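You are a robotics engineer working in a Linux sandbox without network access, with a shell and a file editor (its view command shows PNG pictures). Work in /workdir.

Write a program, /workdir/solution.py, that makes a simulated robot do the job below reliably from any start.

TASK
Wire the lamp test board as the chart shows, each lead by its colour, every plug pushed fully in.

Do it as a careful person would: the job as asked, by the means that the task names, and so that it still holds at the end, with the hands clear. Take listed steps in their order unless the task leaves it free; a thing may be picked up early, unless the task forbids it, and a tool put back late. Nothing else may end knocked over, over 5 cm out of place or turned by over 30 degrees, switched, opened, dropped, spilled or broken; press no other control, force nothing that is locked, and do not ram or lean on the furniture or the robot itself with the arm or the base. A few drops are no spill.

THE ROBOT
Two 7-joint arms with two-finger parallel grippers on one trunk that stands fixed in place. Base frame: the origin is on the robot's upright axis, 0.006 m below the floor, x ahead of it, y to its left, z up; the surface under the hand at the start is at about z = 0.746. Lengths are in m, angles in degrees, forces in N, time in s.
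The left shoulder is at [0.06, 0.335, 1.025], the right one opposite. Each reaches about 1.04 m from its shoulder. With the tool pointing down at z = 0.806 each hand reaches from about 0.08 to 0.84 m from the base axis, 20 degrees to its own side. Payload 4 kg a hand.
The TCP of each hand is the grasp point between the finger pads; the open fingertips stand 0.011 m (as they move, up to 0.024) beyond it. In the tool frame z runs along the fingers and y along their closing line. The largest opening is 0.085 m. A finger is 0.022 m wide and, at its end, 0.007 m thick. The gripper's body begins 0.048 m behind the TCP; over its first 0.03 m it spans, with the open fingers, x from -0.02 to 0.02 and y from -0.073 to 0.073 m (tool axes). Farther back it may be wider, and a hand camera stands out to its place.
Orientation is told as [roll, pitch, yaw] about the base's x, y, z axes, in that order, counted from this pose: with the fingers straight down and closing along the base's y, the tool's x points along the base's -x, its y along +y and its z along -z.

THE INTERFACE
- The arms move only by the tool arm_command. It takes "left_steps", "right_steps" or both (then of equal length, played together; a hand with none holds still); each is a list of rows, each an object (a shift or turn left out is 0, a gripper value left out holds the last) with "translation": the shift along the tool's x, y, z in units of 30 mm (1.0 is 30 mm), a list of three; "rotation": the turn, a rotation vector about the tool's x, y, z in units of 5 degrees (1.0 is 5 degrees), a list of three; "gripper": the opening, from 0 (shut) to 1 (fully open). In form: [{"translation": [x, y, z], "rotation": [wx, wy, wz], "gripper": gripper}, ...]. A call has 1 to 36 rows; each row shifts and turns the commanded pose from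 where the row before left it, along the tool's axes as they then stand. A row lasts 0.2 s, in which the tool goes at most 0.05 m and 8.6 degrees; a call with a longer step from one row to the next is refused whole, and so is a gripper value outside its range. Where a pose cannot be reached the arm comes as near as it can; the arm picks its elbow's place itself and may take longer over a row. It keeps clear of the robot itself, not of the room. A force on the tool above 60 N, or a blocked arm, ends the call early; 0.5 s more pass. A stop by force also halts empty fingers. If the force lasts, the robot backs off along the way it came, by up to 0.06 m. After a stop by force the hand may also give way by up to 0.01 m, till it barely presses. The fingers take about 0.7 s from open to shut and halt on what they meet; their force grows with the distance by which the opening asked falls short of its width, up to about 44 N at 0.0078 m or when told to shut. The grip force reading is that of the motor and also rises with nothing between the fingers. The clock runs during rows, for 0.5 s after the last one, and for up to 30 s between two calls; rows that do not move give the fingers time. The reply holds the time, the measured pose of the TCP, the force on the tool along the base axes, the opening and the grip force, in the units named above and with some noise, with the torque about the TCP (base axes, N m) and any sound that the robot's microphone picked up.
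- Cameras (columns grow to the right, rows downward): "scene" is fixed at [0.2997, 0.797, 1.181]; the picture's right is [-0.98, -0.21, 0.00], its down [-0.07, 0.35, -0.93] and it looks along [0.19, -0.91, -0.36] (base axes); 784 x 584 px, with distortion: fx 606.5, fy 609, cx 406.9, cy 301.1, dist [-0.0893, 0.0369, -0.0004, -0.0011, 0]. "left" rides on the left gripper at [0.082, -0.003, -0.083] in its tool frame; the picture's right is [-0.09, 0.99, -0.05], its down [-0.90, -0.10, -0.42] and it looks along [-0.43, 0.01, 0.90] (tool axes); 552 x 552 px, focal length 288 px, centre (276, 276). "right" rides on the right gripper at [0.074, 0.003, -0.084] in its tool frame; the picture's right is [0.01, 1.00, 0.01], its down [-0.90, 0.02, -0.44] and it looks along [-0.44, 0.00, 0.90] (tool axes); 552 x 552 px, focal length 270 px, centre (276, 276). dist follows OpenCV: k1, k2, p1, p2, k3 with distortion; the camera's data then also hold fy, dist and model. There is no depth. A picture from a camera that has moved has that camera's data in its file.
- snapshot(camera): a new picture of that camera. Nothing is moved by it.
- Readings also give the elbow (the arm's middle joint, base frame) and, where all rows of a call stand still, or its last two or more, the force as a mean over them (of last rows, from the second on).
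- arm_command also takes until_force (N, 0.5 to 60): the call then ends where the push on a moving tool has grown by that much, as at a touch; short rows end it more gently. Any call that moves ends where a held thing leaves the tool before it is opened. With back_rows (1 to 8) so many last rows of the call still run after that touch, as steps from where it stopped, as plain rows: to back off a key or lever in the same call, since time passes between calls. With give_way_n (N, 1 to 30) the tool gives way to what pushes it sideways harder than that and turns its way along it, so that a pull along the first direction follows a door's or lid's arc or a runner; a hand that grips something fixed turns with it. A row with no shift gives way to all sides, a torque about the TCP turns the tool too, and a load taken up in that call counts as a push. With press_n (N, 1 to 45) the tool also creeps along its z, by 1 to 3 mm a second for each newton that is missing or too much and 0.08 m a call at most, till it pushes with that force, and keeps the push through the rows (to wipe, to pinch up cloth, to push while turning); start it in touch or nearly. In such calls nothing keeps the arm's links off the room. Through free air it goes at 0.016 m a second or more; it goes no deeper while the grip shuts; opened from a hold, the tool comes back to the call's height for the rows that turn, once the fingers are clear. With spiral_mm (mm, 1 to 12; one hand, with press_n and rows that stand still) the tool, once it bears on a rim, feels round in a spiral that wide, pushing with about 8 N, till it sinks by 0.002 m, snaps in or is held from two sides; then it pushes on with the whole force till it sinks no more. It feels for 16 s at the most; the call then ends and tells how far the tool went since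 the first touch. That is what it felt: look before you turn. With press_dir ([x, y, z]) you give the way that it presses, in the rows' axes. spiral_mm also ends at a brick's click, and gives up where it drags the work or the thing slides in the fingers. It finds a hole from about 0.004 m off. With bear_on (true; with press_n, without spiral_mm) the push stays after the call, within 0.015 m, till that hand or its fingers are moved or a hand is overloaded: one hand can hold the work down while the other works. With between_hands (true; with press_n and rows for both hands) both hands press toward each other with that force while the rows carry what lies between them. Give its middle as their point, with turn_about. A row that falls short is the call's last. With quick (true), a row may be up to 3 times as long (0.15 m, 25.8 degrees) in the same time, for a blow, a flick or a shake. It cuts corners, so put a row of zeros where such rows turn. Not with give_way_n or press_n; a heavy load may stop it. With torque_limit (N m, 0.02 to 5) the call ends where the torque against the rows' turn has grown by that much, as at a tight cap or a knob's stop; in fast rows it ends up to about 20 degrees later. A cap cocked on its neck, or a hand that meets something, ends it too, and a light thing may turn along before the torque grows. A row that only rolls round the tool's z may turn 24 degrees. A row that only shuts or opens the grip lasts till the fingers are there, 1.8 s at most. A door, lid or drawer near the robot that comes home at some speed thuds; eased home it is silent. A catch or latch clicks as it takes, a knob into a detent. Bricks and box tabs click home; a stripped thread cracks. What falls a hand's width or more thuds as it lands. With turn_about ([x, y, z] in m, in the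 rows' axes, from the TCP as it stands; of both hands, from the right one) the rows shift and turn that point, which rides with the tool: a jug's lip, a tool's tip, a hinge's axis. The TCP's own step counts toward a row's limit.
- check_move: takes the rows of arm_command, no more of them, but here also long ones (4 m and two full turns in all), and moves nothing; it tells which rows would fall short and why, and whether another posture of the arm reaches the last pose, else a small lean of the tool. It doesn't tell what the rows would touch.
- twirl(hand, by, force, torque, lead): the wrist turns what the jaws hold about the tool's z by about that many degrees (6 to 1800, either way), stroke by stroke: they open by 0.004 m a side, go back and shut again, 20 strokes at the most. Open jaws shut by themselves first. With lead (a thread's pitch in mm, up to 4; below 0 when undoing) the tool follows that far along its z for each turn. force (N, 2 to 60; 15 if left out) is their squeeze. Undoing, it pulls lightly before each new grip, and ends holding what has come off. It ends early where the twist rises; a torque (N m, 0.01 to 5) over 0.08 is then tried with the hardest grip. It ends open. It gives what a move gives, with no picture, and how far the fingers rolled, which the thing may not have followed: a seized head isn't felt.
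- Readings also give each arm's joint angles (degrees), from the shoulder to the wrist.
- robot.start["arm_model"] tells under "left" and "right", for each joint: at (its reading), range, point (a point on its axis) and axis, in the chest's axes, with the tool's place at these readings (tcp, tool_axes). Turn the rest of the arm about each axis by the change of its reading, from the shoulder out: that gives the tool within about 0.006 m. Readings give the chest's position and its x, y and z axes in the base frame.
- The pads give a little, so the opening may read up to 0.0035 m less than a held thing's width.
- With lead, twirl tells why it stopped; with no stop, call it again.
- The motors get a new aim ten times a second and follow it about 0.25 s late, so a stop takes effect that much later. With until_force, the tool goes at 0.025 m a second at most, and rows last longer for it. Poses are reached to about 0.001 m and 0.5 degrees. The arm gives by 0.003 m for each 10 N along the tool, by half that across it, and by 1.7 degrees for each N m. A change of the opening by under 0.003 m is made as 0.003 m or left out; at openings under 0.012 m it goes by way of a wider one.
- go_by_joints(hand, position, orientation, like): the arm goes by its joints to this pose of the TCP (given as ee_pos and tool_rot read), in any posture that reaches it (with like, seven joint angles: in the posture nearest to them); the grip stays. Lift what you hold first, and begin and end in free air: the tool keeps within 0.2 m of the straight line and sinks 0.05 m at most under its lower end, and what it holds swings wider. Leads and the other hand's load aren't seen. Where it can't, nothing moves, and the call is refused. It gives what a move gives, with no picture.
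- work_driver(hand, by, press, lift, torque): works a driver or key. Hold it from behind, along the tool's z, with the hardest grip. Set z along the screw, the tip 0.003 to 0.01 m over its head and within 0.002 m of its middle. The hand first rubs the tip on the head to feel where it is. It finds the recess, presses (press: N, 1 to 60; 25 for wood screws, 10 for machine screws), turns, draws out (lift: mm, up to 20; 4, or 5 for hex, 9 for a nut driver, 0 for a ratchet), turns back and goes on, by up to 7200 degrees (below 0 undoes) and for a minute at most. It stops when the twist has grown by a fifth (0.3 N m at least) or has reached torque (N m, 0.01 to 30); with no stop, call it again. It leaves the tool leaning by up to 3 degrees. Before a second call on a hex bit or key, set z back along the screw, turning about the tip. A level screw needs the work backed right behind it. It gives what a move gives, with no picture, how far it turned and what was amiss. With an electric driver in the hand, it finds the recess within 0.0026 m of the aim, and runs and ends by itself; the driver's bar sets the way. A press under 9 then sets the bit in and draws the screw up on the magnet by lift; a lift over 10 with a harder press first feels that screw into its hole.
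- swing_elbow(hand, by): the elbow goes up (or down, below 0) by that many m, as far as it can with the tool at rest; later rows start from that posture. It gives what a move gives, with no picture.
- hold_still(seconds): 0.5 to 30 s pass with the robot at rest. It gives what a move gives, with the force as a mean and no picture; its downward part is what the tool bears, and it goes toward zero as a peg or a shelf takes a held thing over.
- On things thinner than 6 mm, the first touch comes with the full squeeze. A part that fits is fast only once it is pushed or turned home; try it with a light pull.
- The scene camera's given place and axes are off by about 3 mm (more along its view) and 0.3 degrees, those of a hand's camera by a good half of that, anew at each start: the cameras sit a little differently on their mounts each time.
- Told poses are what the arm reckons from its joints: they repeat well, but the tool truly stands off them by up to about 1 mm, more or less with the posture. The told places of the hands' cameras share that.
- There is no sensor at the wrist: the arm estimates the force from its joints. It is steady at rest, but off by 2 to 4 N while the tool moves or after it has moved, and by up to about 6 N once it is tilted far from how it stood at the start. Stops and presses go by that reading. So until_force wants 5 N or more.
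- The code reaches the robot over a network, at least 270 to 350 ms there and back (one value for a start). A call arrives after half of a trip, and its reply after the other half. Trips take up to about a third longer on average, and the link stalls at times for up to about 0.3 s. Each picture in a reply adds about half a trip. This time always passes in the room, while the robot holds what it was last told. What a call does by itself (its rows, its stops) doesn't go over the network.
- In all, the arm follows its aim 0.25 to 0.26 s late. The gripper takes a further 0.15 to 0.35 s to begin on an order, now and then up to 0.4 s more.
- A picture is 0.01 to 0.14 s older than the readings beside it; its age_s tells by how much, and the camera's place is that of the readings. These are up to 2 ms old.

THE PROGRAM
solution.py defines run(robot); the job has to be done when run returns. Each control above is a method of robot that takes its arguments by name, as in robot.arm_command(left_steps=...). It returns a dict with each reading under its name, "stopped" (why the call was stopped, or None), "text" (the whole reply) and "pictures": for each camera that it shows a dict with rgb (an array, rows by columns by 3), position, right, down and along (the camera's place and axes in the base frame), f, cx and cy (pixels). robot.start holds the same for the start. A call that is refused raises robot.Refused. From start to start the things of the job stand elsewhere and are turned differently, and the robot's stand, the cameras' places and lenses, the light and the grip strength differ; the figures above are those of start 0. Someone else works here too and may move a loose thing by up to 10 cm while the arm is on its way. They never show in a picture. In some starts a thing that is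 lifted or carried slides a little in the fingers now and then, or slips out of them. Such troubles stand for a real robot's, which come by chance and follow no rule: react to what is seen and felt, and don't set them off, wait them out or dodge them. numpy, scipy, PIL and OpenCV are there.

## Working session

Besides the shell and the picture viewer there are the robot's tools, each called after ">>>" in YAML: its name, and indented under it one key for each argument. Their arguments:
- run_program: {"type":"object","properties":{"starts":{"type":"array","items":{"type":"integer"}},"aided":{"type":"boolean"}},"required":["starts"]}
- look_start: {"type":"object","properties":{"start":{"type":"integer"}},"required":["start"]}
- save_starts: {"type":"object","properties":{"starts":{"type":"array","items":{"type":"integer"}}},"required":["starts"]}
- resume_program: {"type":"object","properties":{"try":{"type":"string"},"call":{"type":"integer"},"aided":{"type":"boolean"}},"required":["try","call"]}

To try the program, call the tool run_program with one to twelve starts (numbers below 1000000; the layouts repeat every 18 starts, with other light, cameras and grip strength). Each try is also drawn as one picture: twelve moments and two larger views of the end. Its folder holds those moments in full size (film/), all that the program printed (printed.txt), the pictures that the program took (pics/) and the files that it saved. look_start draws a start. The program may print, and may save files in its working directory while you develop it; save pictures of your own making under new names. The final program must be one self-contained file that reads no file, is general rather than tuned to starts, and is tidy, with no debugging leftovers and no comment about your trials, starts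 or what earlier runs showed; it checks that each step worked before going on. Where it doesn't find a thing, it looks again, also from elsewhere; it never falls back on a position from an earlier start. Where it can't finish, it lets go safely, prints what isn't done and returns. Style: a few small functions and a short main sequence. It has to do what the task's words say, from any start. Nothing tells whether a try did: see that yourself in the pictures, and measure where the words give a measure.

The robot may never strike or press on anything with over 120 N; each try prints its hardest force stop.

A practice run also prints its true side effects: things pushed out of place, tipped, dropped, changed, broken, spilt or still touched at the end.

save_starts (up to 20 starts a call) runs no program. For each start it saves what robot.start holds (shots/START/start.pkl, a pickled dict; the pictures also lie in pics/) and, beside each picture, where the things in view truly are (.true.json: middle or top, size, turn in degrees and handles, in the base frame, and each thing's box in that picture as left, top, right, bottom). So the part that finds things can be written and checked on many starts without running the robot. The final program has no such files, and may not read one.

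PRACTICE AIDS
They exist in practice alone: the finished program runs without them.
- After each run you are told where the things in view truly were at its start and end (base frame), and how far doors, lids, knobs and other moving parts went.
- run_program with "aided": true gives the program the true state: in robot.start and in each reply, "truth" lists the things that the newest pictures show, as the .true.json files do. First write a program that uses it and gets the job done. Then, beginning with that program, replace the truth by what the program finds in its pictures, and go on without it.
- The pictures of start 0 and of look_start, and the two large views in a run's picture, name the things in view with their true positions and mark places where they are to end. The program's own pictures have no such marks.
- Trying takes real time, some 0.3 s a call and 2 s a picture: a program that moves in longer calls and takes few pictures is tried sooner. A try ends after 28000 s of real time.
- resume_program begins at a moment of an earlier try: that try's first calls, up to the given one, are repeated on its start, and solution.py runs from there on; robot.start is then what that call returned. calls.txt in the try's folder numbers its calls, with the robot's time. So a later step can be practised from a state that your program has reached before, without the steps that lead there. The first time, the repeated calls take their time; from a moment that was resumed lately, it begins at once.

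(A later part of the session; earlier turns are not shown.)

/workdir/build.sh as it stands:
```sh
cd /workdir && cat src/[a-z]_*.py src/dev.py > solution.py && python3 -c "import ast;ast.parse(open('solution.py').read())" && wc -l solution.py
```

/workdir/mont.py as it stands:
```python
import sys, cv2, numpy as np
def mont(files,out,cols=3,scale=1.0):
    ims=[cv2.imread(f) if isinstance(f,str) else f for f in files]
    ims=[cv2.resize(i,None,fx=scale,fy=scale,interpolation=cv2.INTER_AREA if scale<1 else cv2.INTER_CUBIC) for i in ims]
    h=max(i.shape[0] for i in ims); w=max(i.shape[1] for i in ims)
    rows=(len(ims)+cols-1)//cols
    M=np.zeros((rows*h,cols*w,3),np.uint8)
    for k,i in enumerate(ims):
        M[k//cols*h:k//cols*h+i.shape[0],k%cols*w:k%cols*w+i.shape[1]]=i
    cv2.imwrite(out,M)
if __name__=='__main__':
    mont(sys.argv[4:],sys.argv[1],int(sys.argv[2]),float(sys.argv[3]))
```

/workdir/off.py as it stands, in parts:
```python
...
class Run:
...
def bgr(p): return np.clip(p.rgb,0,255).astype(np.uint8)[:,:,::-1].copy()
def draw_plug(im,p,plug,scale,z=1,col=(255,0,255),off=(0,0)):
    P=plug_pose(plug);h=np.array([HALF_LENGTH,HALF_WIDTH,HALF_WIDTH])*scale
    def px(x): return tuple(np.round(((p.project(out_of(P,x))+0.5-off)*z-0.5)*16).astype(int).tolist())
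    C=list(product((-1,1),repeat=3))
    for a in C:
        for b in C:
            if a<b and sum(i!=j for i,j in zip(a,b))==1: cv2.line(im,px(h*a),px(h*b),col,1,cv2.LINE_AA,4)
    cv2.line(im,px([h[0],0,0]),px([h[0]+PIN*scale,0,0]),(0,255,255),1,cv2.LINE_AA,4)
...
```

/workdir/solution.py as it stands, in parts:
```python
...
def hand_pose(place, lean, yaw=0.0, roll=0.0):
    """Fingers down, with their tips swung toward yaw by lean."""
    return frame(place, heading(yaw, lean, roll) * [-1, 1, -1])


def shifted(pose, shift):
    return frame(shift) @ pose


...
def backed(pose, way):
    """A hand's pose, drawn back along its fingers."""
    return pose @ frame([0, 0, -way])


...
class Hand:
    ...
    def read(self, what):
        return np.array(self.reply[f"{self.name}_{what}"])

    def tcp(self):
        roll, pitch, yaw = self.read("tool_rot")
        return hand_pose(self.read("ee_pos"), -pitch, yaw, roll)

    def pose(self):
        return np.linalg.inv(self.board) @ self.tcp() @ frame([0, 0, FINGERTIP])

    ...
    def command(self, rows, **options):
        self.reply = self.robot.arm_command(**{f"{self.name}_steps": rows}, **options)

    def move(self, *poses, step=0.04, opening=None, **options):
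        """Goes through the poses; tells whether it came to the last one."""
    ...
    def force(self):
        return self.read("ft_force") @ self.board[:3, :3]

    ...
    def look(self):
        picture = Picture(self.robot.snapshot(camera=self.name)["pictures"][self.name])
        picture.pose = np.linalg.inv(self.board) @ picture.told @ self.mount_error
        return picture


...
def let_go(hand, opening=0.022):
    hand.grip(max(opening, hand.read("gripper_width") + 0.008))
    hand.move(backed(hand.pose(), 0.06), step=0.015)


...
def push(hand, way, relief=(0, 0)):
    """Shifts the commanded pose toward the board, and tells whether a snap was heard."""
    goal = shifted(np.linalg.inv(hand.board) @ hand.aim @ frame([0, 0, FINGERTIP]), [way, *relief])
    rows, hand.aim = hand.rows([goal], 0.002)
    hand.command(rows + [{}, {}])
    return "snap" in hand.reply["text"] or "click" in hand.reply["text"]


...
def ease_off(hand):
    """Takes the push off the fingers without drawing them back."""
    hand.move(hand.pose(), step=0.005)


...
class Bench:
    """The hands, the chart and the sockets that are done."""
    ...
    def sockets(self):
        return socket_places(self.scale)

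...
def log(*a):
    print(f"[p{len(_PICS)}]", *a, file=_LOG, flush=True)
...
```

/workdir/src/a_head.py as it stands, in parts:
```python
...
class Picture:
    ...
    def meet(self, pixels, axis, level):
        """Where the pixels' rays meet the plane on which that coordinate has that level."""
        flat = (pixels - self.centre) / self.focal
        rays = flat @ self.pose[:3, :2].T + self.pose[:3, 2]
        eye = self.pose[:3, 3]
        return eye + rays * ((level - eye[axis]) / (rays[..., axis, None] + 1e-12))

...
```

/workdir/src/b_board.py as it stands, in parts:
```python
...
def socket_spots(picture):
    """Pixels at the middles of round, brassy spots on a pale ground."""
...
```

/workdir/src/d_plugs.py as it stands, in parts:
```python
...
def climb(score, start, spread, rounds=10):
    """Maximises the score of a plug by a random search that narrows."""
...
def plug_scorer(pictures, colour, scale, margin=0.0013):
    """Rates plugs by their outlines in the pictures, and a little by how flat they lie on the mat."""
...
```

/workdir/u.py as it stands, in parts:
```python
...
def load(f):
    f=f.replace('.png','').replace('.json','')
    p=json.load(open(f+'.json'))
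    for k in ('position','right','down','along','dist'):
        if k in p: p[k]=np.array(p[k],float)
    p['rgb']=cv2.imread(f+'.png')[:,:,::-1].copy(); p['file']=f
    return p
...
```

View /workdir/v/a.png

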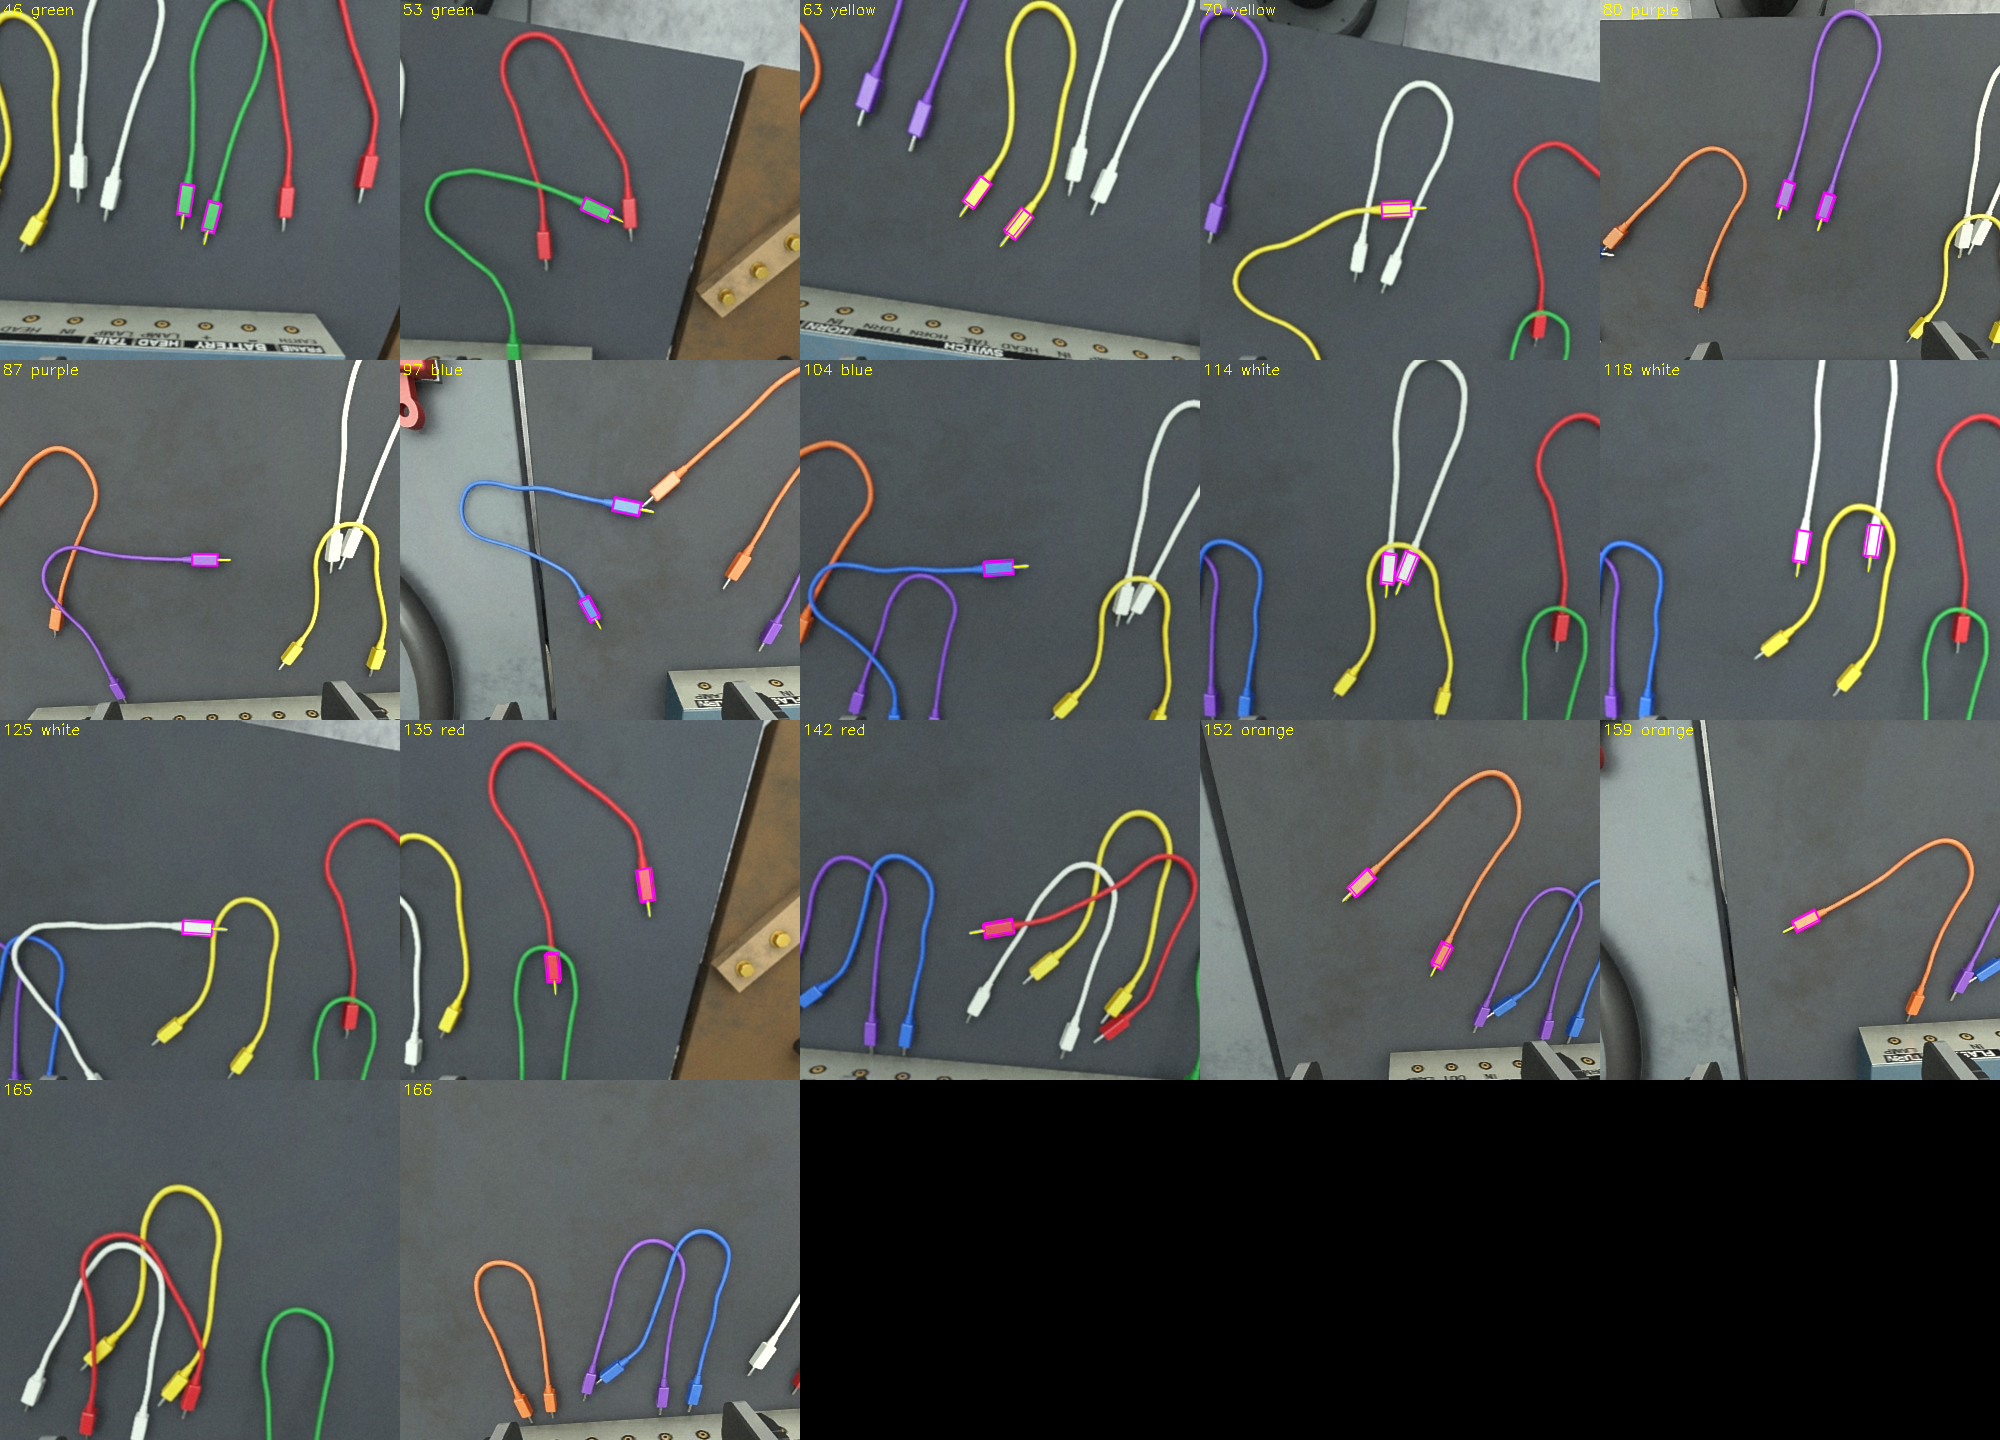

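```bash
cd /workdir && grep -n ' 260\.[0-9]\| 489\.[0-9]' runs/009_start22/calls.txt runs/009_start27/calls.txt | cut -c1-150; cat > mkres.py <<'E'
"""mkres.py run picture_index main.py : builds solution.py for resume_program"""
import sys,pickle,subprocess,numpy as np
meta,state=pickle.load(open(f'runs/{sys.argv[1]}/meta.pkl','rb'))
k=int(sys.argv[2])
H={m['hand']:(m['board'].tolist(),m['mount'].tolist()) for m in meta[:k+1]}
done=[n[3] for n in state.get('notes',[]) if n[0]=='seated' and n[1]<=k]
subprocess.run('sh build.sh',shell=True)
open('solution.py','a').write(f'''
def restored(robot):
    bench=Bench(robot); H={H}
    for h in bench.hands: h.board,h.mount_error=map(np.array,H[h.name])
    bench.scale=_STATE["scale"]={float(state['scale'])}; bench.done=set({[int(d) for d in done]})
    bench.chart=tuple("green green red yellow white red yellow white blue purple blue purple orange orange".split())
    return bench
'''+open(sys.argv[3]).read())
E
cat > m1.py <<'E'
def run(robot):
    b=restored(robot); L,R=b.hands
    y=b.sockets[13,1]
    for roll,yaw in ((50,25),(60,25),(40,25)):
      for d in (0.06,0.08,0.1,0.12,0.15):
        P=hand_pose([0.003,y+d,0.09],0,yaw,-roll)
        rows,_=L.rows([shifted(backed(P,0.08),[0,0,0.04]),P],1,360)
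        print(roll,d,robot.check_move(left_steps=rows)["text"][:230])
    P=hand_pose([0.003,y+0.075,0.09],0,25,-50)
    print(L.move(shifted(backed(P,0.08),[0,0,0.04])))
    print(L.move(P,step=0.015), L.reply["text"])
    robot.snapshot(camera="scene"); L.look()
    if abs(L.pose()[0,3]-0.003)<0.004:
        L.command([{}]*8,press_n=40,press_dir=(-L.tcp()[2,:3]).tolist(),bear_on=True)
        print(L.reply["text"])
        robot.snapshot(camera="scene"); L.look()
        for i in range(7):
            s=push(R,0.004); L.reply=R.reply
            log(L.pose()[:3,3],L.force())
            if s or R.pose()[0,3]>-0.012: break
        robot.snapshot(camera="scene")
        ease_off(R); let_go(R); R.look()
        L.aim=L.tcp(); L.move(shifted(L.pose(),[0,0,0.03]),step=0.01)
E
python3 mkres.py 009_start22 37 m1.py
```

```text
runs/009_start22/calls.txt:121:121 260.3 s arm_command
runs/009_start22/calls.txt:240:240 489.1 s arm_command
runs/009_start27/calls.txt:220:220 489.8 s arm_command
1106 solution.py
```

>>> resume_program:
  try: "009_start22"
  call: 121

```text
start 22: the program ran to its end; ended at 297 s after 34 calls; force stops 0; side effects: none; picture: runs/010_start22/film.png
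truly, at the start (base frame, m): red lead middle [0.624, 0.281, 0.743]; red plug middle [0.719, 0.241, 0.747], turned -128.0 degrees; red plug middle [0.671, 0.192, 0.747], turned -137.0 degrees; green lead middle [0.494, 0.168, 0.743]; green plug middle [0.57, 0.118, 0.747], turned -152.0 degrees; green plug middle [0.559, 0.095, 0.747], turned -139.0 degrees; white lead middle [0.36, 0.023, 0.743]; white plug middle [0.452, 0.015, 0.747], turned -107.0 degrees; white plug middle [0.442, -0.044, 0.747], turned -109.0 degrees; yellow lead middle [0.391, -0.093, 0.743]; yellow plug middle [0.49, -0.087, 0.747], turned -101.0 degrees; yellow plug middle [0.481, -0.133, 0.747], turned -101.0 degrees; purple lead middle [0.441, -0.181, 0.743]; purple plug middle [0.537, -0.149, 0.747], turned -80.0 degrees; purple plug middle [0.537, -0.192, 0.747], turned -84.0 degrees; orange lead middle [0.286, -0.316, 0.743]
truly, at the end (base frame, m): red lead middle [0.624, 0.281, 0.743]; red plug middle [0.719, 0.241, 0.747], turned -128.0 degrees; red plug middle [0.671, 0.192, 0.747], turned -137.0 degrees; green lead middle [0.494, 0.168, 0.743]; green plug middle [0.57, 0.118, 0.747], turned -152.0 degrees; green plug middle [0.559, 0.095, 0.747], turned -139.0 degrees; white lead middle [0.36, 0.023, 0.743]; white plug middle [0.452, 0.015, 0.747], turned -107.0 degrees; white plug middle [0.442, -0.044, 0.747], turned -109.0 degrees; yellow lead middle [0.391, -0.093, 0.743]; yellow plug middle [0.49, -0.087, 0.747], turned -101.0 degrees; yellow plug middle [0.481, -0.133, 0.747], turned -101.0 degrees; purple lead middle [0.441, -0.181, 0.743]; purple plug middle [0.537, -0.149, 0.747], turned -80.0 degrees; purple plug middle [0.537, -0.192, 0.747], turned -84.0 degrees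; orange lead middle [0.414, -0.368, 0.753]
50 0.06 every row is in reach
50 0.08 every row is in reach
50 0.1 every row is in reach
50 0.12 every row is in reach
50 0.15 every row is in reach
60 0.06 every row is in reach
60 0.08 every row is in reach
60 0.1 every row is in reach
60 0.12 every row is in reach
60 0.15 every row is in reach
40 0.06 every row is in reach
40 0.08 every row is in reach
40 0.1 every row is in reach
40 0.12 every row is in reach
40 0.15 every row is in reach
True
True time_s: 274.2
left_ee_pos: [0.5299, -0.3024, 0.847]
left_tool_rot: [-50.1, 0.0, 9.1]
left_ft_force: [-0.9, -1.2, 0.0]
left_moment: [-0.04, 0.19, 0.13]
left_gripper_width: 0.0851
left_grip_force: 0.1
left_joint angles: [16.5, 73.1, -61.3, 73.2, 63.1, 19.0, 91.1]
left_elbow: [0.4473, 0.224, 1.152]
right_ee_pos: [0.4813, -0.3844, 0.8016]
right_tool_rot: [-0.1, -14.5, -15.4]
right_ft_force: [-8.5, 0.6, -0.7]
right_moment: [0.3, 0.11, 0.19]
right_gripper_width: 0.0117
right_grip_force: 46.3
right_joint angles: [-39.2, 41.7, -48.3, 122.9, 75.0, 34.2, 100.4]
right_elbow: [0.269, -0.511, 1.3419]
left joints allow a turn about the tool's z of: [90.0, -360.0]
chest position: [-0.0002, -0.0001, 1.0249]
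chest axes: [[1.0, 0.0, 0.0002], [0.0, 1.0, 0.0], [-0.0002, 0.0, 1.0]]
time_s: 277.7
left_ee_pos: [0.5296, -0.3025, 0.7989]
left_tool_rot: [-50.1, 0.0, 9.1]
left_ft_force: [-0.5, 0.5, -1.0]
left_mean force: [-0.58, -0.93, -1.13]
left_still pressing with: 40
left_moment: [-0.34, 0.17, 0.04]
left_gripper_width: 0.0851
left_grip_force: 0.1
left_joint angles: [17.7, 76.3, -57.0, 73.2, 65.2, 13.9, 89.8]
left_elbow: [0.451, 0.2137, 1.1299]
right_ee_pos: [0.4813, -0.3844, 0.8016]
right_tool_rot: [-0.1, -14.5, -15.4]
right_ft_force: [-8.3, 0.7, -0.4]
right_mean force: [-8.39, 0.66, -0.57]
right_moment: [0.27, 0.13, 0.18]
right_gripper_width: 0.0117
right_grip_force: 46.6
right_joint angles: [-39.2, 41.7, -48.3, 122.9, 75.0, 34.2, 100.4]
right_elbow: [0.269, -0.511, 1.3419]
left joints allow a turn about the tool's z of: [90.0, -360.0]
chest position: [-0.0002, -0.0001, 1.0249]
chest axes: [[1.0, 0.0, 0.0002], [0.0, 1.0, 0.0], [-0.0002, 0.0, 1.0]]
```

```bash
cd /workdir && cat > m1.py <<'E'
def run(robot):
    b=restored(robot); L,R=b.hands
    y=b.sockets[13,1]
    P=hand_pose([0.003,y+0.065,0.09],0,25,-50)
    print(L.move(shifted(backed(P,0.08),[0,0,0.04]),opening=0))
    print(L.move(P,step=0.015))
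    if abs(L.pose()[0,3]-0.003)<0.004:
        L.command([{}]*8,press_n=40,press_dir=(-L.tcp()[2,:3]).tolist(),bear_on=True)
        robot.snapshot(camera="scene"); L.look(); R.look()
        for i in range(7):
            s=push(R,0.004); L.reply=R.reply
            log(L.pose()[:3,3],L.force())
            if s or R.pose()[0,3]>-0.012: break
        ease_off(R); let_go(R); R.look()
        L.aim=L.tcp(); L.move(shifted(L.pose(),[0,0,0.03]),step=0.01)
E
python3 mkres.py 009_start22 37 m1.py
```

```text
1106 solution.py
```

>>> resume_program:
  try: "009_start22"
  call: 121

```text
start 22: the program ran to its end; ended at 292 s after 18 calls; force stops 0; side effects: lb board is still touched; picture: runs/011_start22/film.png
truly, at the start (base frame, m): red lead middle [0.624, 0.281, 0.743]; red plug middle [0.719, 0.241, 0.747], turned -128.0 degrees; red plug middle [0.671, 0.192, 0.747], turned -137.0 degrees; green lead middle [0.494, 0.168, 0.743]; green plug middle [0.57, 0.118, 0.747], turned -152.0 degrees; green plug middle [0.559, 0.095, 0.747], turned -139.0 degrees; white lead middle [0.36, 0.023, 0.743]; white plug middle [0.452, 0.015, 0.747], turned -107.0 degrees; white plug middle [0.442, -0.044, 0.747], turned -109.0 degrees; yellow lead middle [0.391, -0.093, 0.743]; yellow plug middle [0.49, -0.087, 0.747], turned -101.0 degrees; yellow plug middle [0.481, -0.133, 0.747], turned -101.0 degrees; purple lead middle [0.441, -0.181, 0.743]; purple plug middle [0.537, -0.149, 0.747], turned -80.0 degrees; purple plug middle [0.537, -0.192, 0.747], turned -84.0 degrees; orange lead middle [0.286, -0.316, 0.743]
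truly, at the end (base frame, m): red lead middle [0.624, 0.281, 0.743]; red plug middle [0.719, 0.241, 0.747], turned -128.0 degrees; red plug middle [0.671, 0.192, 0.747], turned -137.0 degrees; green lead middle [0.494, 0.168, 0.743]; green plug middle [0.57, 0.118, 0.747], turned -152.0 degrees; green plug middle [0.559, 0.095, 0.747], turned -139.0 degrees; white lead middle [0.36, 0.023, 0.743]; white plug middle [0.452, 0.015, 0.747], turned -107.0 degrees; white plug middle [0.442, -0.044, 0.747], turned -109.0 degrees; yellow lead middle [0.391, -0.093, 0.743]; yellow plug middle [0.49, -0.087, 0.747], turned -101.0 degrees; yellow plug middle [0.481, -0.133, 0.747], turned -101.0 degrees; purple lead middle [0.441, -0.181, 0.743]; purple plug middle [0.537, -0.149, 0.747], turned -80.0 degrees; purple plug middle [0.537, -0.192, 0.747], turned -84.0 degrees; orange lead middle [0.413, -0.368, 0.753]
True
True
```

```bash
cd /workdir && sed 's/ q \[[^]]*\]//' runs/011_start22/log.txt | cut -c1-230; python3 mont.py v/a.png 2 1.2 $(ls runs/011_start22/pics/*.png | grep -v /000_)
```

```text
[p0]    cmd 265.7 l 19  [ -23.9 -144.4  181.3] [-49.9   0.    9.2] F [-1.  0. -3.] w 0.0 
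[p0]    cmd 268.2 l 8  [   1.7 -200.7   89.4] [-49.9   0.    9.2] F [-3. -1. -1.] w 0.0 
[p0]    cmd 270.6 l 8 {'press_n': 40, 'press_dir': [0.0, 0.7649214009184317, 0.6441236297613866], 'bear_on': True} [   2.2 -199.6   81.4] [-51.6  -0.8   9.2] F [-17.  14.  38.] w 0.0 
[p2]    cmd 273.9 r 4  [ -25.2 -265.8   36.1] [ -0.2 -14.1 -15.4] F [-13.  -2.  -0.] w 0.0117 
[p2] [ 0.0022 -0.1996  0.0813] [-17.0203  14.6205  39.    ]
[p2]    cmd 275.6 r 4  [ -22.  -266.4   35.9] [ -0.2 -14.1 -15.4] F [-14.  -2.   0.] w 0.0117 
[p2] [ 0.0041 -0.2004  0.0817] [-12.7292  11.5731  38.2   ]
[p2]    cmd 277.4 r 5  [ -20.3 -266.6   36.1] [ -0.3 -13.9 -15.3] F [-21.  -3.   2.] w 0.0117 
[p2] [ 0.0052 -0.2005  0.0818] [-12.2481  11.7092  37.9   ]
[p2]    cmd 279.1 r 4  [ -17.5 -266.9   35.9] [ -0.4 -13.8 -15.4] F [-20.  -3.   4.] w 0.0117 
[p2] [ 0.0069 -0.2009  0.0819] [-9.7289  8.6804 37.7   ]
[p2]    cmd 280.7 r 4  [ -15.6 -266.9   35.7] [ -0.4 -13.7 -15.3] F [-23.  -3.   4.] w 0.0117 
[p2] [ 0.0082 -0.201   0.0819] [-8.6956  9.8039 38.5   ]
[p2]    cmd 282.4 r 4  [ -13.2 -267.5   35.7] [ -0.5 -13.4 -15.3] F [-26.  -3.   6.] w 0.0117 
[p2] [ 0.0099 -0.2008  0.0817] [-6.6244  8.7268 38.5   ]
[p2]    cmd 284.2 r 5  [  -8.9 -267.7   35.6] [ -0.5 -13.3 -15.3] F [-25.  -3.   4.] w 0.0117 
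[p2] [ 0.0121 -0.2014  0.0816] [-4.8187  6.0159 38.4   ]
[p2]    cmd 285.7 r 3  [  -8.9 -267.8   35.5] [ -0.6 -13.4 -15.2] F [-7.  0. -1.] w 0.0117 
[p2]    cmd 288.3 r 1  [  -8.3 -267.9   34.3] [ -0.6 -13.5 -15.1] F [-1. -0. -0.] w 0.0224 
[p2]    cmd 290.0 r 4  [ -19.2 -267.2   93.5] [ -0.7 -13.9 -15.1] F [ 2.  0. -1.] w 0.0224 
[p3]    cmd 292.2 l 4  [  10.9 -200.8   81.4] [-51.1  -0.8   9.6] F [ 6. -1.  9.] w 0.0 
```

View /workdir/v/a.png

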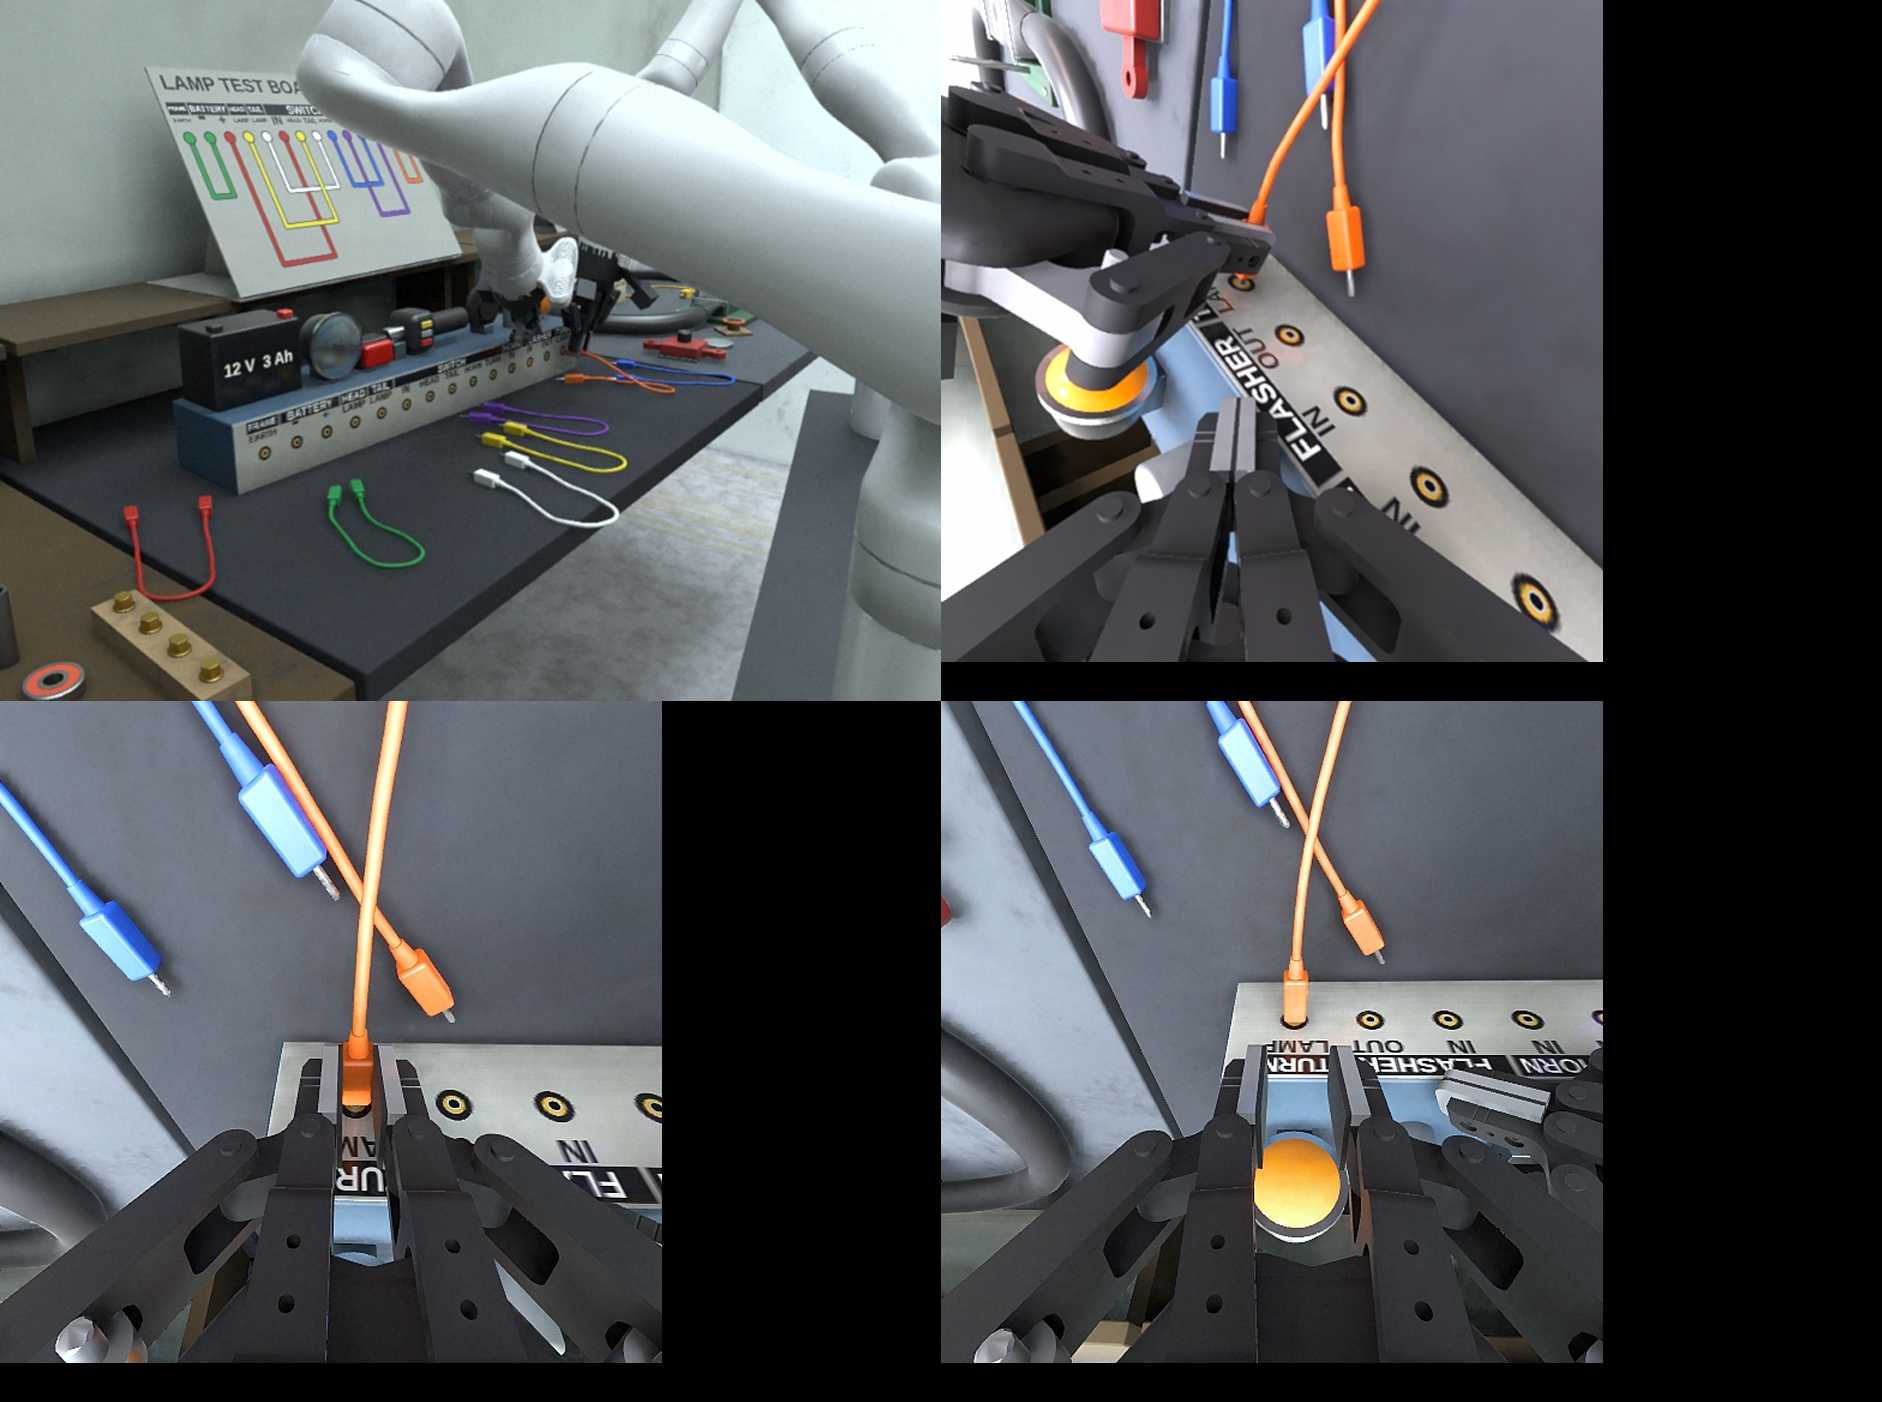

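```bash
cd /workdir && cat > m1.py <<'E'
def run(robot):
    b=restored(robot); L,R=b.hands
    y=b.sockets[13,1]
    P=hand_pose([0.005,y+0.06,0.088],0,25,-50)
    print(L.move(shifted(backed(P,0.08),[0,0,0.04]),opening=0))
    print(L.move(P,step=0.015))
    total=np.zeros(3); shift=np.zeros(3)
    for n in (25,44,44,44):
        ax=L.board[:3,:3].T@L.tcp()[:3,:3]
        L.command([{"translation":(shift@ax/0.03/4).tolist()}]*4+[{}]*2,press_n=n,press_dir=(-ax[2]).tolist(),bear_on=True)
        total+=shift; log(total)
        shift=np.r_[(L.force()[:2]-[15,0])*0.0005,0]
    for i in range(8):
        s=push(R,0.004); L.reply=R.reply
        log(L.pose()[:3,3],L.force())
        if s or R.pose()[0,3]>-0.012: break
    ease_off(R); let_go(R); R.look()
    L.aim=L.tcp(); p=L.pose(); L.move(shifted(p,[0,0,0.035]-total),shifted(p,[0,0,0.08]-total),step=0.01)
    R.look()
E
python3 mkres.py 009_start22 37 m1.py
```

```text
1106 solution.py
```

>>> resume_program:
  try: "009_start22"
  call: 121

```text
start 22: the program ran to its end; ended at 297 s after 18 calls; force stops 0; side effects: none; picture: runs/012_start22/film.png
truly, at the start (base frame, m): red lead middle [0.624, 0.281, 0.743]; red plug middle [0.719, 0.241, 0.747], turned -128.0 degrees; red plug middle [0.671, 0.192, 0.747], turned -137.0 degrees; green lead middle [0.494, 0.168, 0.743]; green plug middle [0.57, 0.118, 0.747], turned -152.0 degrees; green plug middle [0.559, 0.095, 0.747], turned -139.0 degrees; white lead middle [0.36, 0.023, 0.743]; white plug middle [0.452, 0.015, 0.747], turned -107.0 degrees; white plug middle [0.442, -0.044, 0.747], turned -109.0 degrees; yellow lead middle [0.391, -0.093, 0.743]; yellow plug middle [0.49, -0.087, 0.747], turned -101.0 degrees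; yellow plug middle [0.481, -0.133, 0.747], turned -101.0 degrees; purple lead middle [0.441, -0.181, 0.743]; purple plug middle [0.537, -0.149, 0.747], turned -80.0 degrees; purple plug middle [0.537, -0.192, 0.747], turned -84.0 degrees; orange lead middle [0.286, -0.316, 0.743]
truly, at the end (base frame, m): red lead middle [0.624, 0.281, 0.743]; red plug middle [0.719, 0.241, 0.747], turned -128.0 degrees; red plug middle [0.671, 0.192, 0.747], turned -137.0 degrees; green lead middle [0.494, 0.168, 0.743]; green plug middle [0.57, 0.118, 0.747], turned -152.0 degrees; green plug middle [0.559, 0.095, 0.747], turned -139.0 degrees; white lead middle [0.36, 0.023, 0.743]; white plug middle [0.452, 0.015, 0.747], turned -107.0 degrees; white plug middle [0.442, -0.044, 0.747], turned -109.0 degrees; yellow lead middle [0.391, -0.093, 0.743]; yellow plug middle [0.49, -0.087, 0.747], turned -101.0 degrees; yellow plug middle [0.481, -0.133, 0.747], turned -101.0 degrees; purple lead middle [0.441, -0.181, 0.743]; purple plug middle [0.537, -0.149, 0.747], turned -80.0 degrees; purple plug middle [0.537, -0.192, 0.747], turned -84.0 degrees; orange lead middle [0.414, -0.368, 0.753]
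True
True
```

```bash
cd /workdir && sed "s/ q \[[^]]*\]//; s/'press_dir.*True}//" runs/012_start22/log.txt | cut -c1-230
```

```text
[p0]    cmd 265.7 l 19  [ -21.1 -149.4  179.3] [-49.9  -0.1   9. ] F [-1. -0. -2.] w 0.0 
[p0]    cmd 268.9 l 8  [   4.  -205.1   88.5] [-49.8  -0.1   9. ] F [-2. -2. -1.] w 0.0 
[p0]    cmd 271.0 l 6 {'press_n': 25,  [   3.1 -205.5   81.6] [-50.8  -0.5   9. ] F [-11.   8.  24.] w 0.0 
[p0] [0. 0. 0.]
[p0]    cmd 273.6 l 6 {'press_n': 44,  [   3.4 -205.7   81.9] [-53.5  -1.8   9.3] F [-2.  0. -0.] w 0.0 ['stops so far: 1', 'stopped in row 6 (left hand): the arm was blocked (hand on something outside); the commanded pose is now 
[p0] [-0.0131  0.0042  0.    ]
[p0]    cmd 275.6 l 6 {'press_n': 44,  [   3.5 -205.6   82.3] [-55.8  -3.    9.6] F [-6.  8. 37.] w 0.0 ['stops so far: 1']
[p0] [-0.0214  0.0044  0.    ]
[p0]    cmd 278.2 l 6 {'press_n': 44,  [   3.2 -205.3   82.6] [-57.5  -4.    9.8] F [-2. -0.  0.] w 0.0 ['stops so far: 2', 'stopped in row 6 (left hand): the arm was blocked (hand on something outside); the commanded pose is now 
[p0] [-0.0317  0.0084  0.    ]
[p0]    cmd 279.8 r 4  [ -25.2 -265.9   36. ] [ -0.1 -14.2 -15.2] F [-10.   1.   4.] w 0.0117 ['stops so far: 2']
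[p0] [ 0.003  -0.2053  0.0826] [-1.4016 -0.1885 -0.4   ]
[p0]    cmd 281.5 r 4  [ -24.4 -266.    35.9] [ -0.2 -13.9 -15.3] F [-15.   1.   6.] w 0.0117 ['stops so far: 2']
[p0] [ 0.003  -0.2053  0.0829] [-1.3744 -0.2847 -0.3   ]
[p0]    cmd 283.3 r 5  [ -20.2 -266.5   35.8] [ -0.3 -14.  -15.2] F [-14.   1.   7.] w 0.0117 ['stops so far: 2']
[p0] [ 0.003  -0.2053  0.0828] [-1.4706 -0.3119 -0.4   ]
[p0]    cmd 285.0 r 4  [ -16.8 -267.    35.7] [ -0.3 -13.9 -15.3] F [-16.  -1.   6.] w 0.0117 ['stops so far: 2']
[p0] [ 0.003  -0.2053  0.0828] [-1.4016 -0.1885 -0.3   ]
[p0]    cmd 286.6 r 4  [ -12.5 -267.3   35.6] [ -0.3 -13.9 -15.3] F [-16.  -1.   8.] w 0.0117 ['stops so far: 2']
[p0] [ 0.003  -0.2053  0.0829] [-1.2091 -0.1341 -0.4   ]
[p0]    cmd 288.3 r 4  [  -8.2 -267.7   35.1] [ -0.4 -13.8 -15.4] F [-14.  -1.   6.] w 0.0117 ['stops so far: 2']
[p0] [ 0.0031 -0.2054  0.0828] [-1.2364 -0.0378 -0.5   ]
[p0]    cmd 289.6 r 2  [  -8.3 -267.8   35.1] [ -0.3 -14.  -15.3] F [-2.  0.  3.] w 0.0117 ['stops so far: 2']
[p0]    cmd 291.2 r 1  [  -8.3 -267.7   34. ] [ -0.3 -14.  -15.3] F [ 0. -0.  0.] w 0.0224 ['stops so far: 2']
[p0]    cmd 292.9 r 4  [ -22.6 -267.9   91.6] [ -0.3 -14.1 -15.4] F [-1.  0. -1.] w 0.0224 ['stops so far: 2']
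[p1]    cmd 296.3 l 10  [  35.5 -213.4  162.3] [-57.2  -3.9   9.9] F [-0. -1. -1.] w 0.0 ['stops so far: 2']
```

```bash
cd /workdir && grep -o "stopped in row.*" runs/012_start22/log.txt | head -1; cat > m1.py <<'E'
def run(robot):
    b=restored(robot); L,R=b.hands
    y=b.sockets[13,1]
    P=hand_pose([0.005,y+0.06,0.086],0,25,-45)
    print(L.move(shifted(backed(P,0.08),[0,0,0.04]),opening=0))
    print(L.move(P,step=0.015))
    total=np.zeros(3); f0=L.force()
    for i in range(22):
        f=L.force()-f0; pf=-R.force()[0]
        want=np.array([min(max(pf-8,0),0.7*f[2]),0,42])
        shift=(f-want)*0.0005; shift*=min(1,0.006/np.linalg.norm(shift))
        total+=shift
        ax=L.board[:3,:3].T@L.aim[:3,:3]; ar=R.board[:3,:3].T@R.aim[:3,:3]
        rs=np.array([0.003*(f[2]>25),0,0])
        L.command([{"translation":(shift@ax/0.03/2).tolist()}]*2+[{}],right_steps=[{"translation":(rs@ar/0.03/2).tolist()}]*2+[{}])
        R.reply=L.reply
        print(i,'cmd',(total*1000).round(),'L',(L.pose()[:3,3]*1000).round(1),(L.force()-f0).round(),L.read("joint angles"),'R',(R.pose()[0,3]*1000).round(1),R.force().round(),L.reply['stopped'] or '', 'snap' in L.reply['text'] or '')
        if L.reply['stopped'] or 'snap' in L.reply['text'] or R.pose()[0,3]>-0.005: break
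    ease_off(R); ease_off(L); let_go(R); R.look()
    L.move(shifted(L.pose(),[0,0,0.06]),step=0.01)
E
python3 mkres.py 009_start22 37 m1.py
```

```text
stopped in row 6 (left hand): the arm was blocked (hand on something outside); the commanded pose is now the m']
1106 solution.py
```

>>> resume_program:
  try: "009_start22"
  call: 121

```text
start 22: the program ran to its end; ended at 289 s after 16 calls; force stops 0; side effects: none; picture: runs/013_start22/film.png
truly, at the start (base frame, m): red lead middle [0.624, 0.281, 0.743]; red plug middle [0.719, 0.241, 0.747], turned -128.0 degrees; red plug middle [0.671, 0.192, 0.747], turned -137.0 degrees; green lead middle [0.494, 0.168, 0.743]; green plug middle [0.57, 0.118, 0.747], turned -152.0 degrees; green plug middle [0.559, 0.095, 0.747], turned -139.0 degrees; white lead middle [0.36, 0.023, 0.743]; white plug middle [0.452, 0.015, 0.747], turned -107.0 degrees; white plug middle [0.442, -0.044, 0.747], turned -109.0 degrees; yellow lead middle [0.391, -0.093, 0.743]; yellow plug middle [0.49, -0.087, 0.747], turned -101.0 degrees; yellow plug middle [0.481, -0.133, 0.747], turned -101.0 degrees; purple lead middle [0.441, -0.181, 0.743]; purple plug middle [0.537, -0.149, 0.747], turned -80.0 degrees; purple plug middle [0.537, -0.192, 0.747], turned -84.0 degrees; orange lead middle [0.286, -0.316, 0.743]
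truly, at the end (base frame, m): red lead middle [0.624, 0.281, 0.743]; red plug middle [0.719, 0.241, 0.747], turned -128.0 degrees; red plug middle [0.671, 0.192, 0.747], turned -137.0 degrees; green lead middle [0.494, 0.168, 0.743]; green plug middle [0.57, 0.118, 0.747], turned -152.0 degrees; green plug middle [0.559, 0.095, 0.747], turned -139.0 degrees; white lead middle [0.36, 0.023, 0.743]; white plug middle [0.452, 0.015, 0.747], turned -107.0 degrees; white plug middle [0.442, -0.044, 0.747], turned -109.0 degrees; yellow lead middle [0.391, -0.093, 0.743]; yellow plug middle [0.49, -0.087, 0.747], turned -101.0 degrees; yellow plug middle [0.481, -0.133, 0.747], turned -101.0 degrees; purple lead middle [0.441, -0.181, 0.743]; purple plug middle [0.537, -0.149, 0.747], turned -80.0 degrees; purple plug middle [0.537, -0.192, 0.747], turned -84.0 degrees; orange lead middle [0.399, -0.369, 0.753]
True
True
0 cmd [ 0.  0. -6.] L [   3.6 -205.3   80.5] [ 1. -1.  2.] [ 20.6  74.4 -62.8  66.5  61.3  27.5  93.2] R -25.2 [-8. -2. -1.]  
1 cmd [  0.  -0. -12.] L [   3.6 -205.3   80.5] [-3.  2. 10.] [ 20.7  74.4 -62.8  66.5  61.3  27.6  93.3] R -25.2 [-8. -2. -1.]  
2 cmd [ -0.   0. -18.] L [   3.6 -205.3   80.6] [-4.  3. 16.] [ 20.6  74.3 -62.5  66.9  61.5  26.8  93. ] R -25.2 [-8. -2. -1.]  
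3 cmd [ -1.   1. -24.] L [   3.7 -205.3   80.6] [-5.  4. 22.] [ 20.5  74.2 -62.2  67.3  61.8  26.   92.6] R -25.2 [-7. -2. -2.]  
4 cmd [ -3.   2. -30.] L [   3.5 -205.2   80.6] [-4.  3. 27.] [ 20.3  74.  -61.6  68.   62.3  24.8  92. ] R -25.2 [-7. -2. -2.]  
5 cmd [ -4.   3. -35.] L [   3.7 -205.2   80.8] [-3.  1. 31.] [ 20.2  73.9 -61.2  68.5  62.6  23.9  91.6] R -25.1 [-12.  -2.   0.]  
6 cmd [ -7.   4. -40.] L [   3.7 -205.2   80.9] [ 0.  0. 34.] [ 20.1  73.6 -60.6  69.2  63.1  22.7  90.9] R -24.8 [-18.  -2.   2.]  
7 cmd [-12.   4. -44.] L [   4.  -205.2   81.1] [ 0. -3.  2.] [ 20.1  72.9 -59.2  70.3  63.7  20.6  89.6] R -24.2 [-5. -1.  2.] stopped in row 3 (left hand): the arm was blocked (hand on something outside); the commanded pose is now the measured one
```

```bash
cd /workdir && cat > t1.py <<'E'
from off import *
ims=[]
for d,k,col,y,tipx in (('009_start27',51,'green',0.220,-16.6),('009_start27',58,'green',0.262,31.5),('009_start22',38,'orange',-0.272,26.8),('011_start22',2,'orange',-0.268,-8.9),('012_start22',0,'orange',-0.268,-8.3),('013_start22',0,'orange',-0.266,-24.2)):
    r=Run(d);p=r[k]
    sc=plug_scorer([p],col,r.scale)
    T=np.array([[x,y,0.0365,0,0,0] for x in np.arange(-0.04,0.06,0.001)])
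    q,pl=climb(sc,T[sc(T).argmax()],[0.002,0.002,0,3,0,0])
    print(d,k,'tip',tipx,'plug',(pl[:3]*1000).round(1),round(q,2),'sockets x',np.round(p.meet(socket_spots(p),2,0.037*r.scale)[:,:2]*1000).tolist()[:4])
    im=bgr(p);draw_plug(im,p,pl,r.scale);ims.append(im[150:400,130:430])
mont(ims,'v/a.png',3,2)
E
python3 t1.py
```

```text
009_start27 51 tip -16.6 plug [-11.1 220.3  36.5] 1.22 sockets x [[2.0, 99.0], [2.0, 139.0], [3.0, 180.0], [3.0, 261.0]]
009_start27 58 tip 31.5 plug [ 37.7 263.   36.5] 1.21 sockets x [[41.0, 141.0], [46.0, 181.0]]
009_start22 38 tip 26.8 plug [  31.  -271.8   36.5] 1.23 sockets x [[34.0, -149.0], [39.0, -190.0], [43.0, -230.0]]
011_start22 2 tip -8.9 plug [  -4.4 -267.4   36.5] 1.24 sockets x [[2.0, -268.0], [11.0, -226.0], [9.0, -186.0], [8.0, -145.0]]
012_start22 0 tip -8.3 plug [  -4.4 -267.2   36.5] 1.21 sockets x [[10.0, -145.0], [13.0, -227.0], [12.0, -186.0], [17.0, -267.0]]
013_start22 0 tip -24.2 plug [ -20.5 -265.6   36.5] 1.23 sockets x [[-1.0, -225.0], [-1.0, -184.0], [-1.0, -144.0], [1.0, -266.0]]
```

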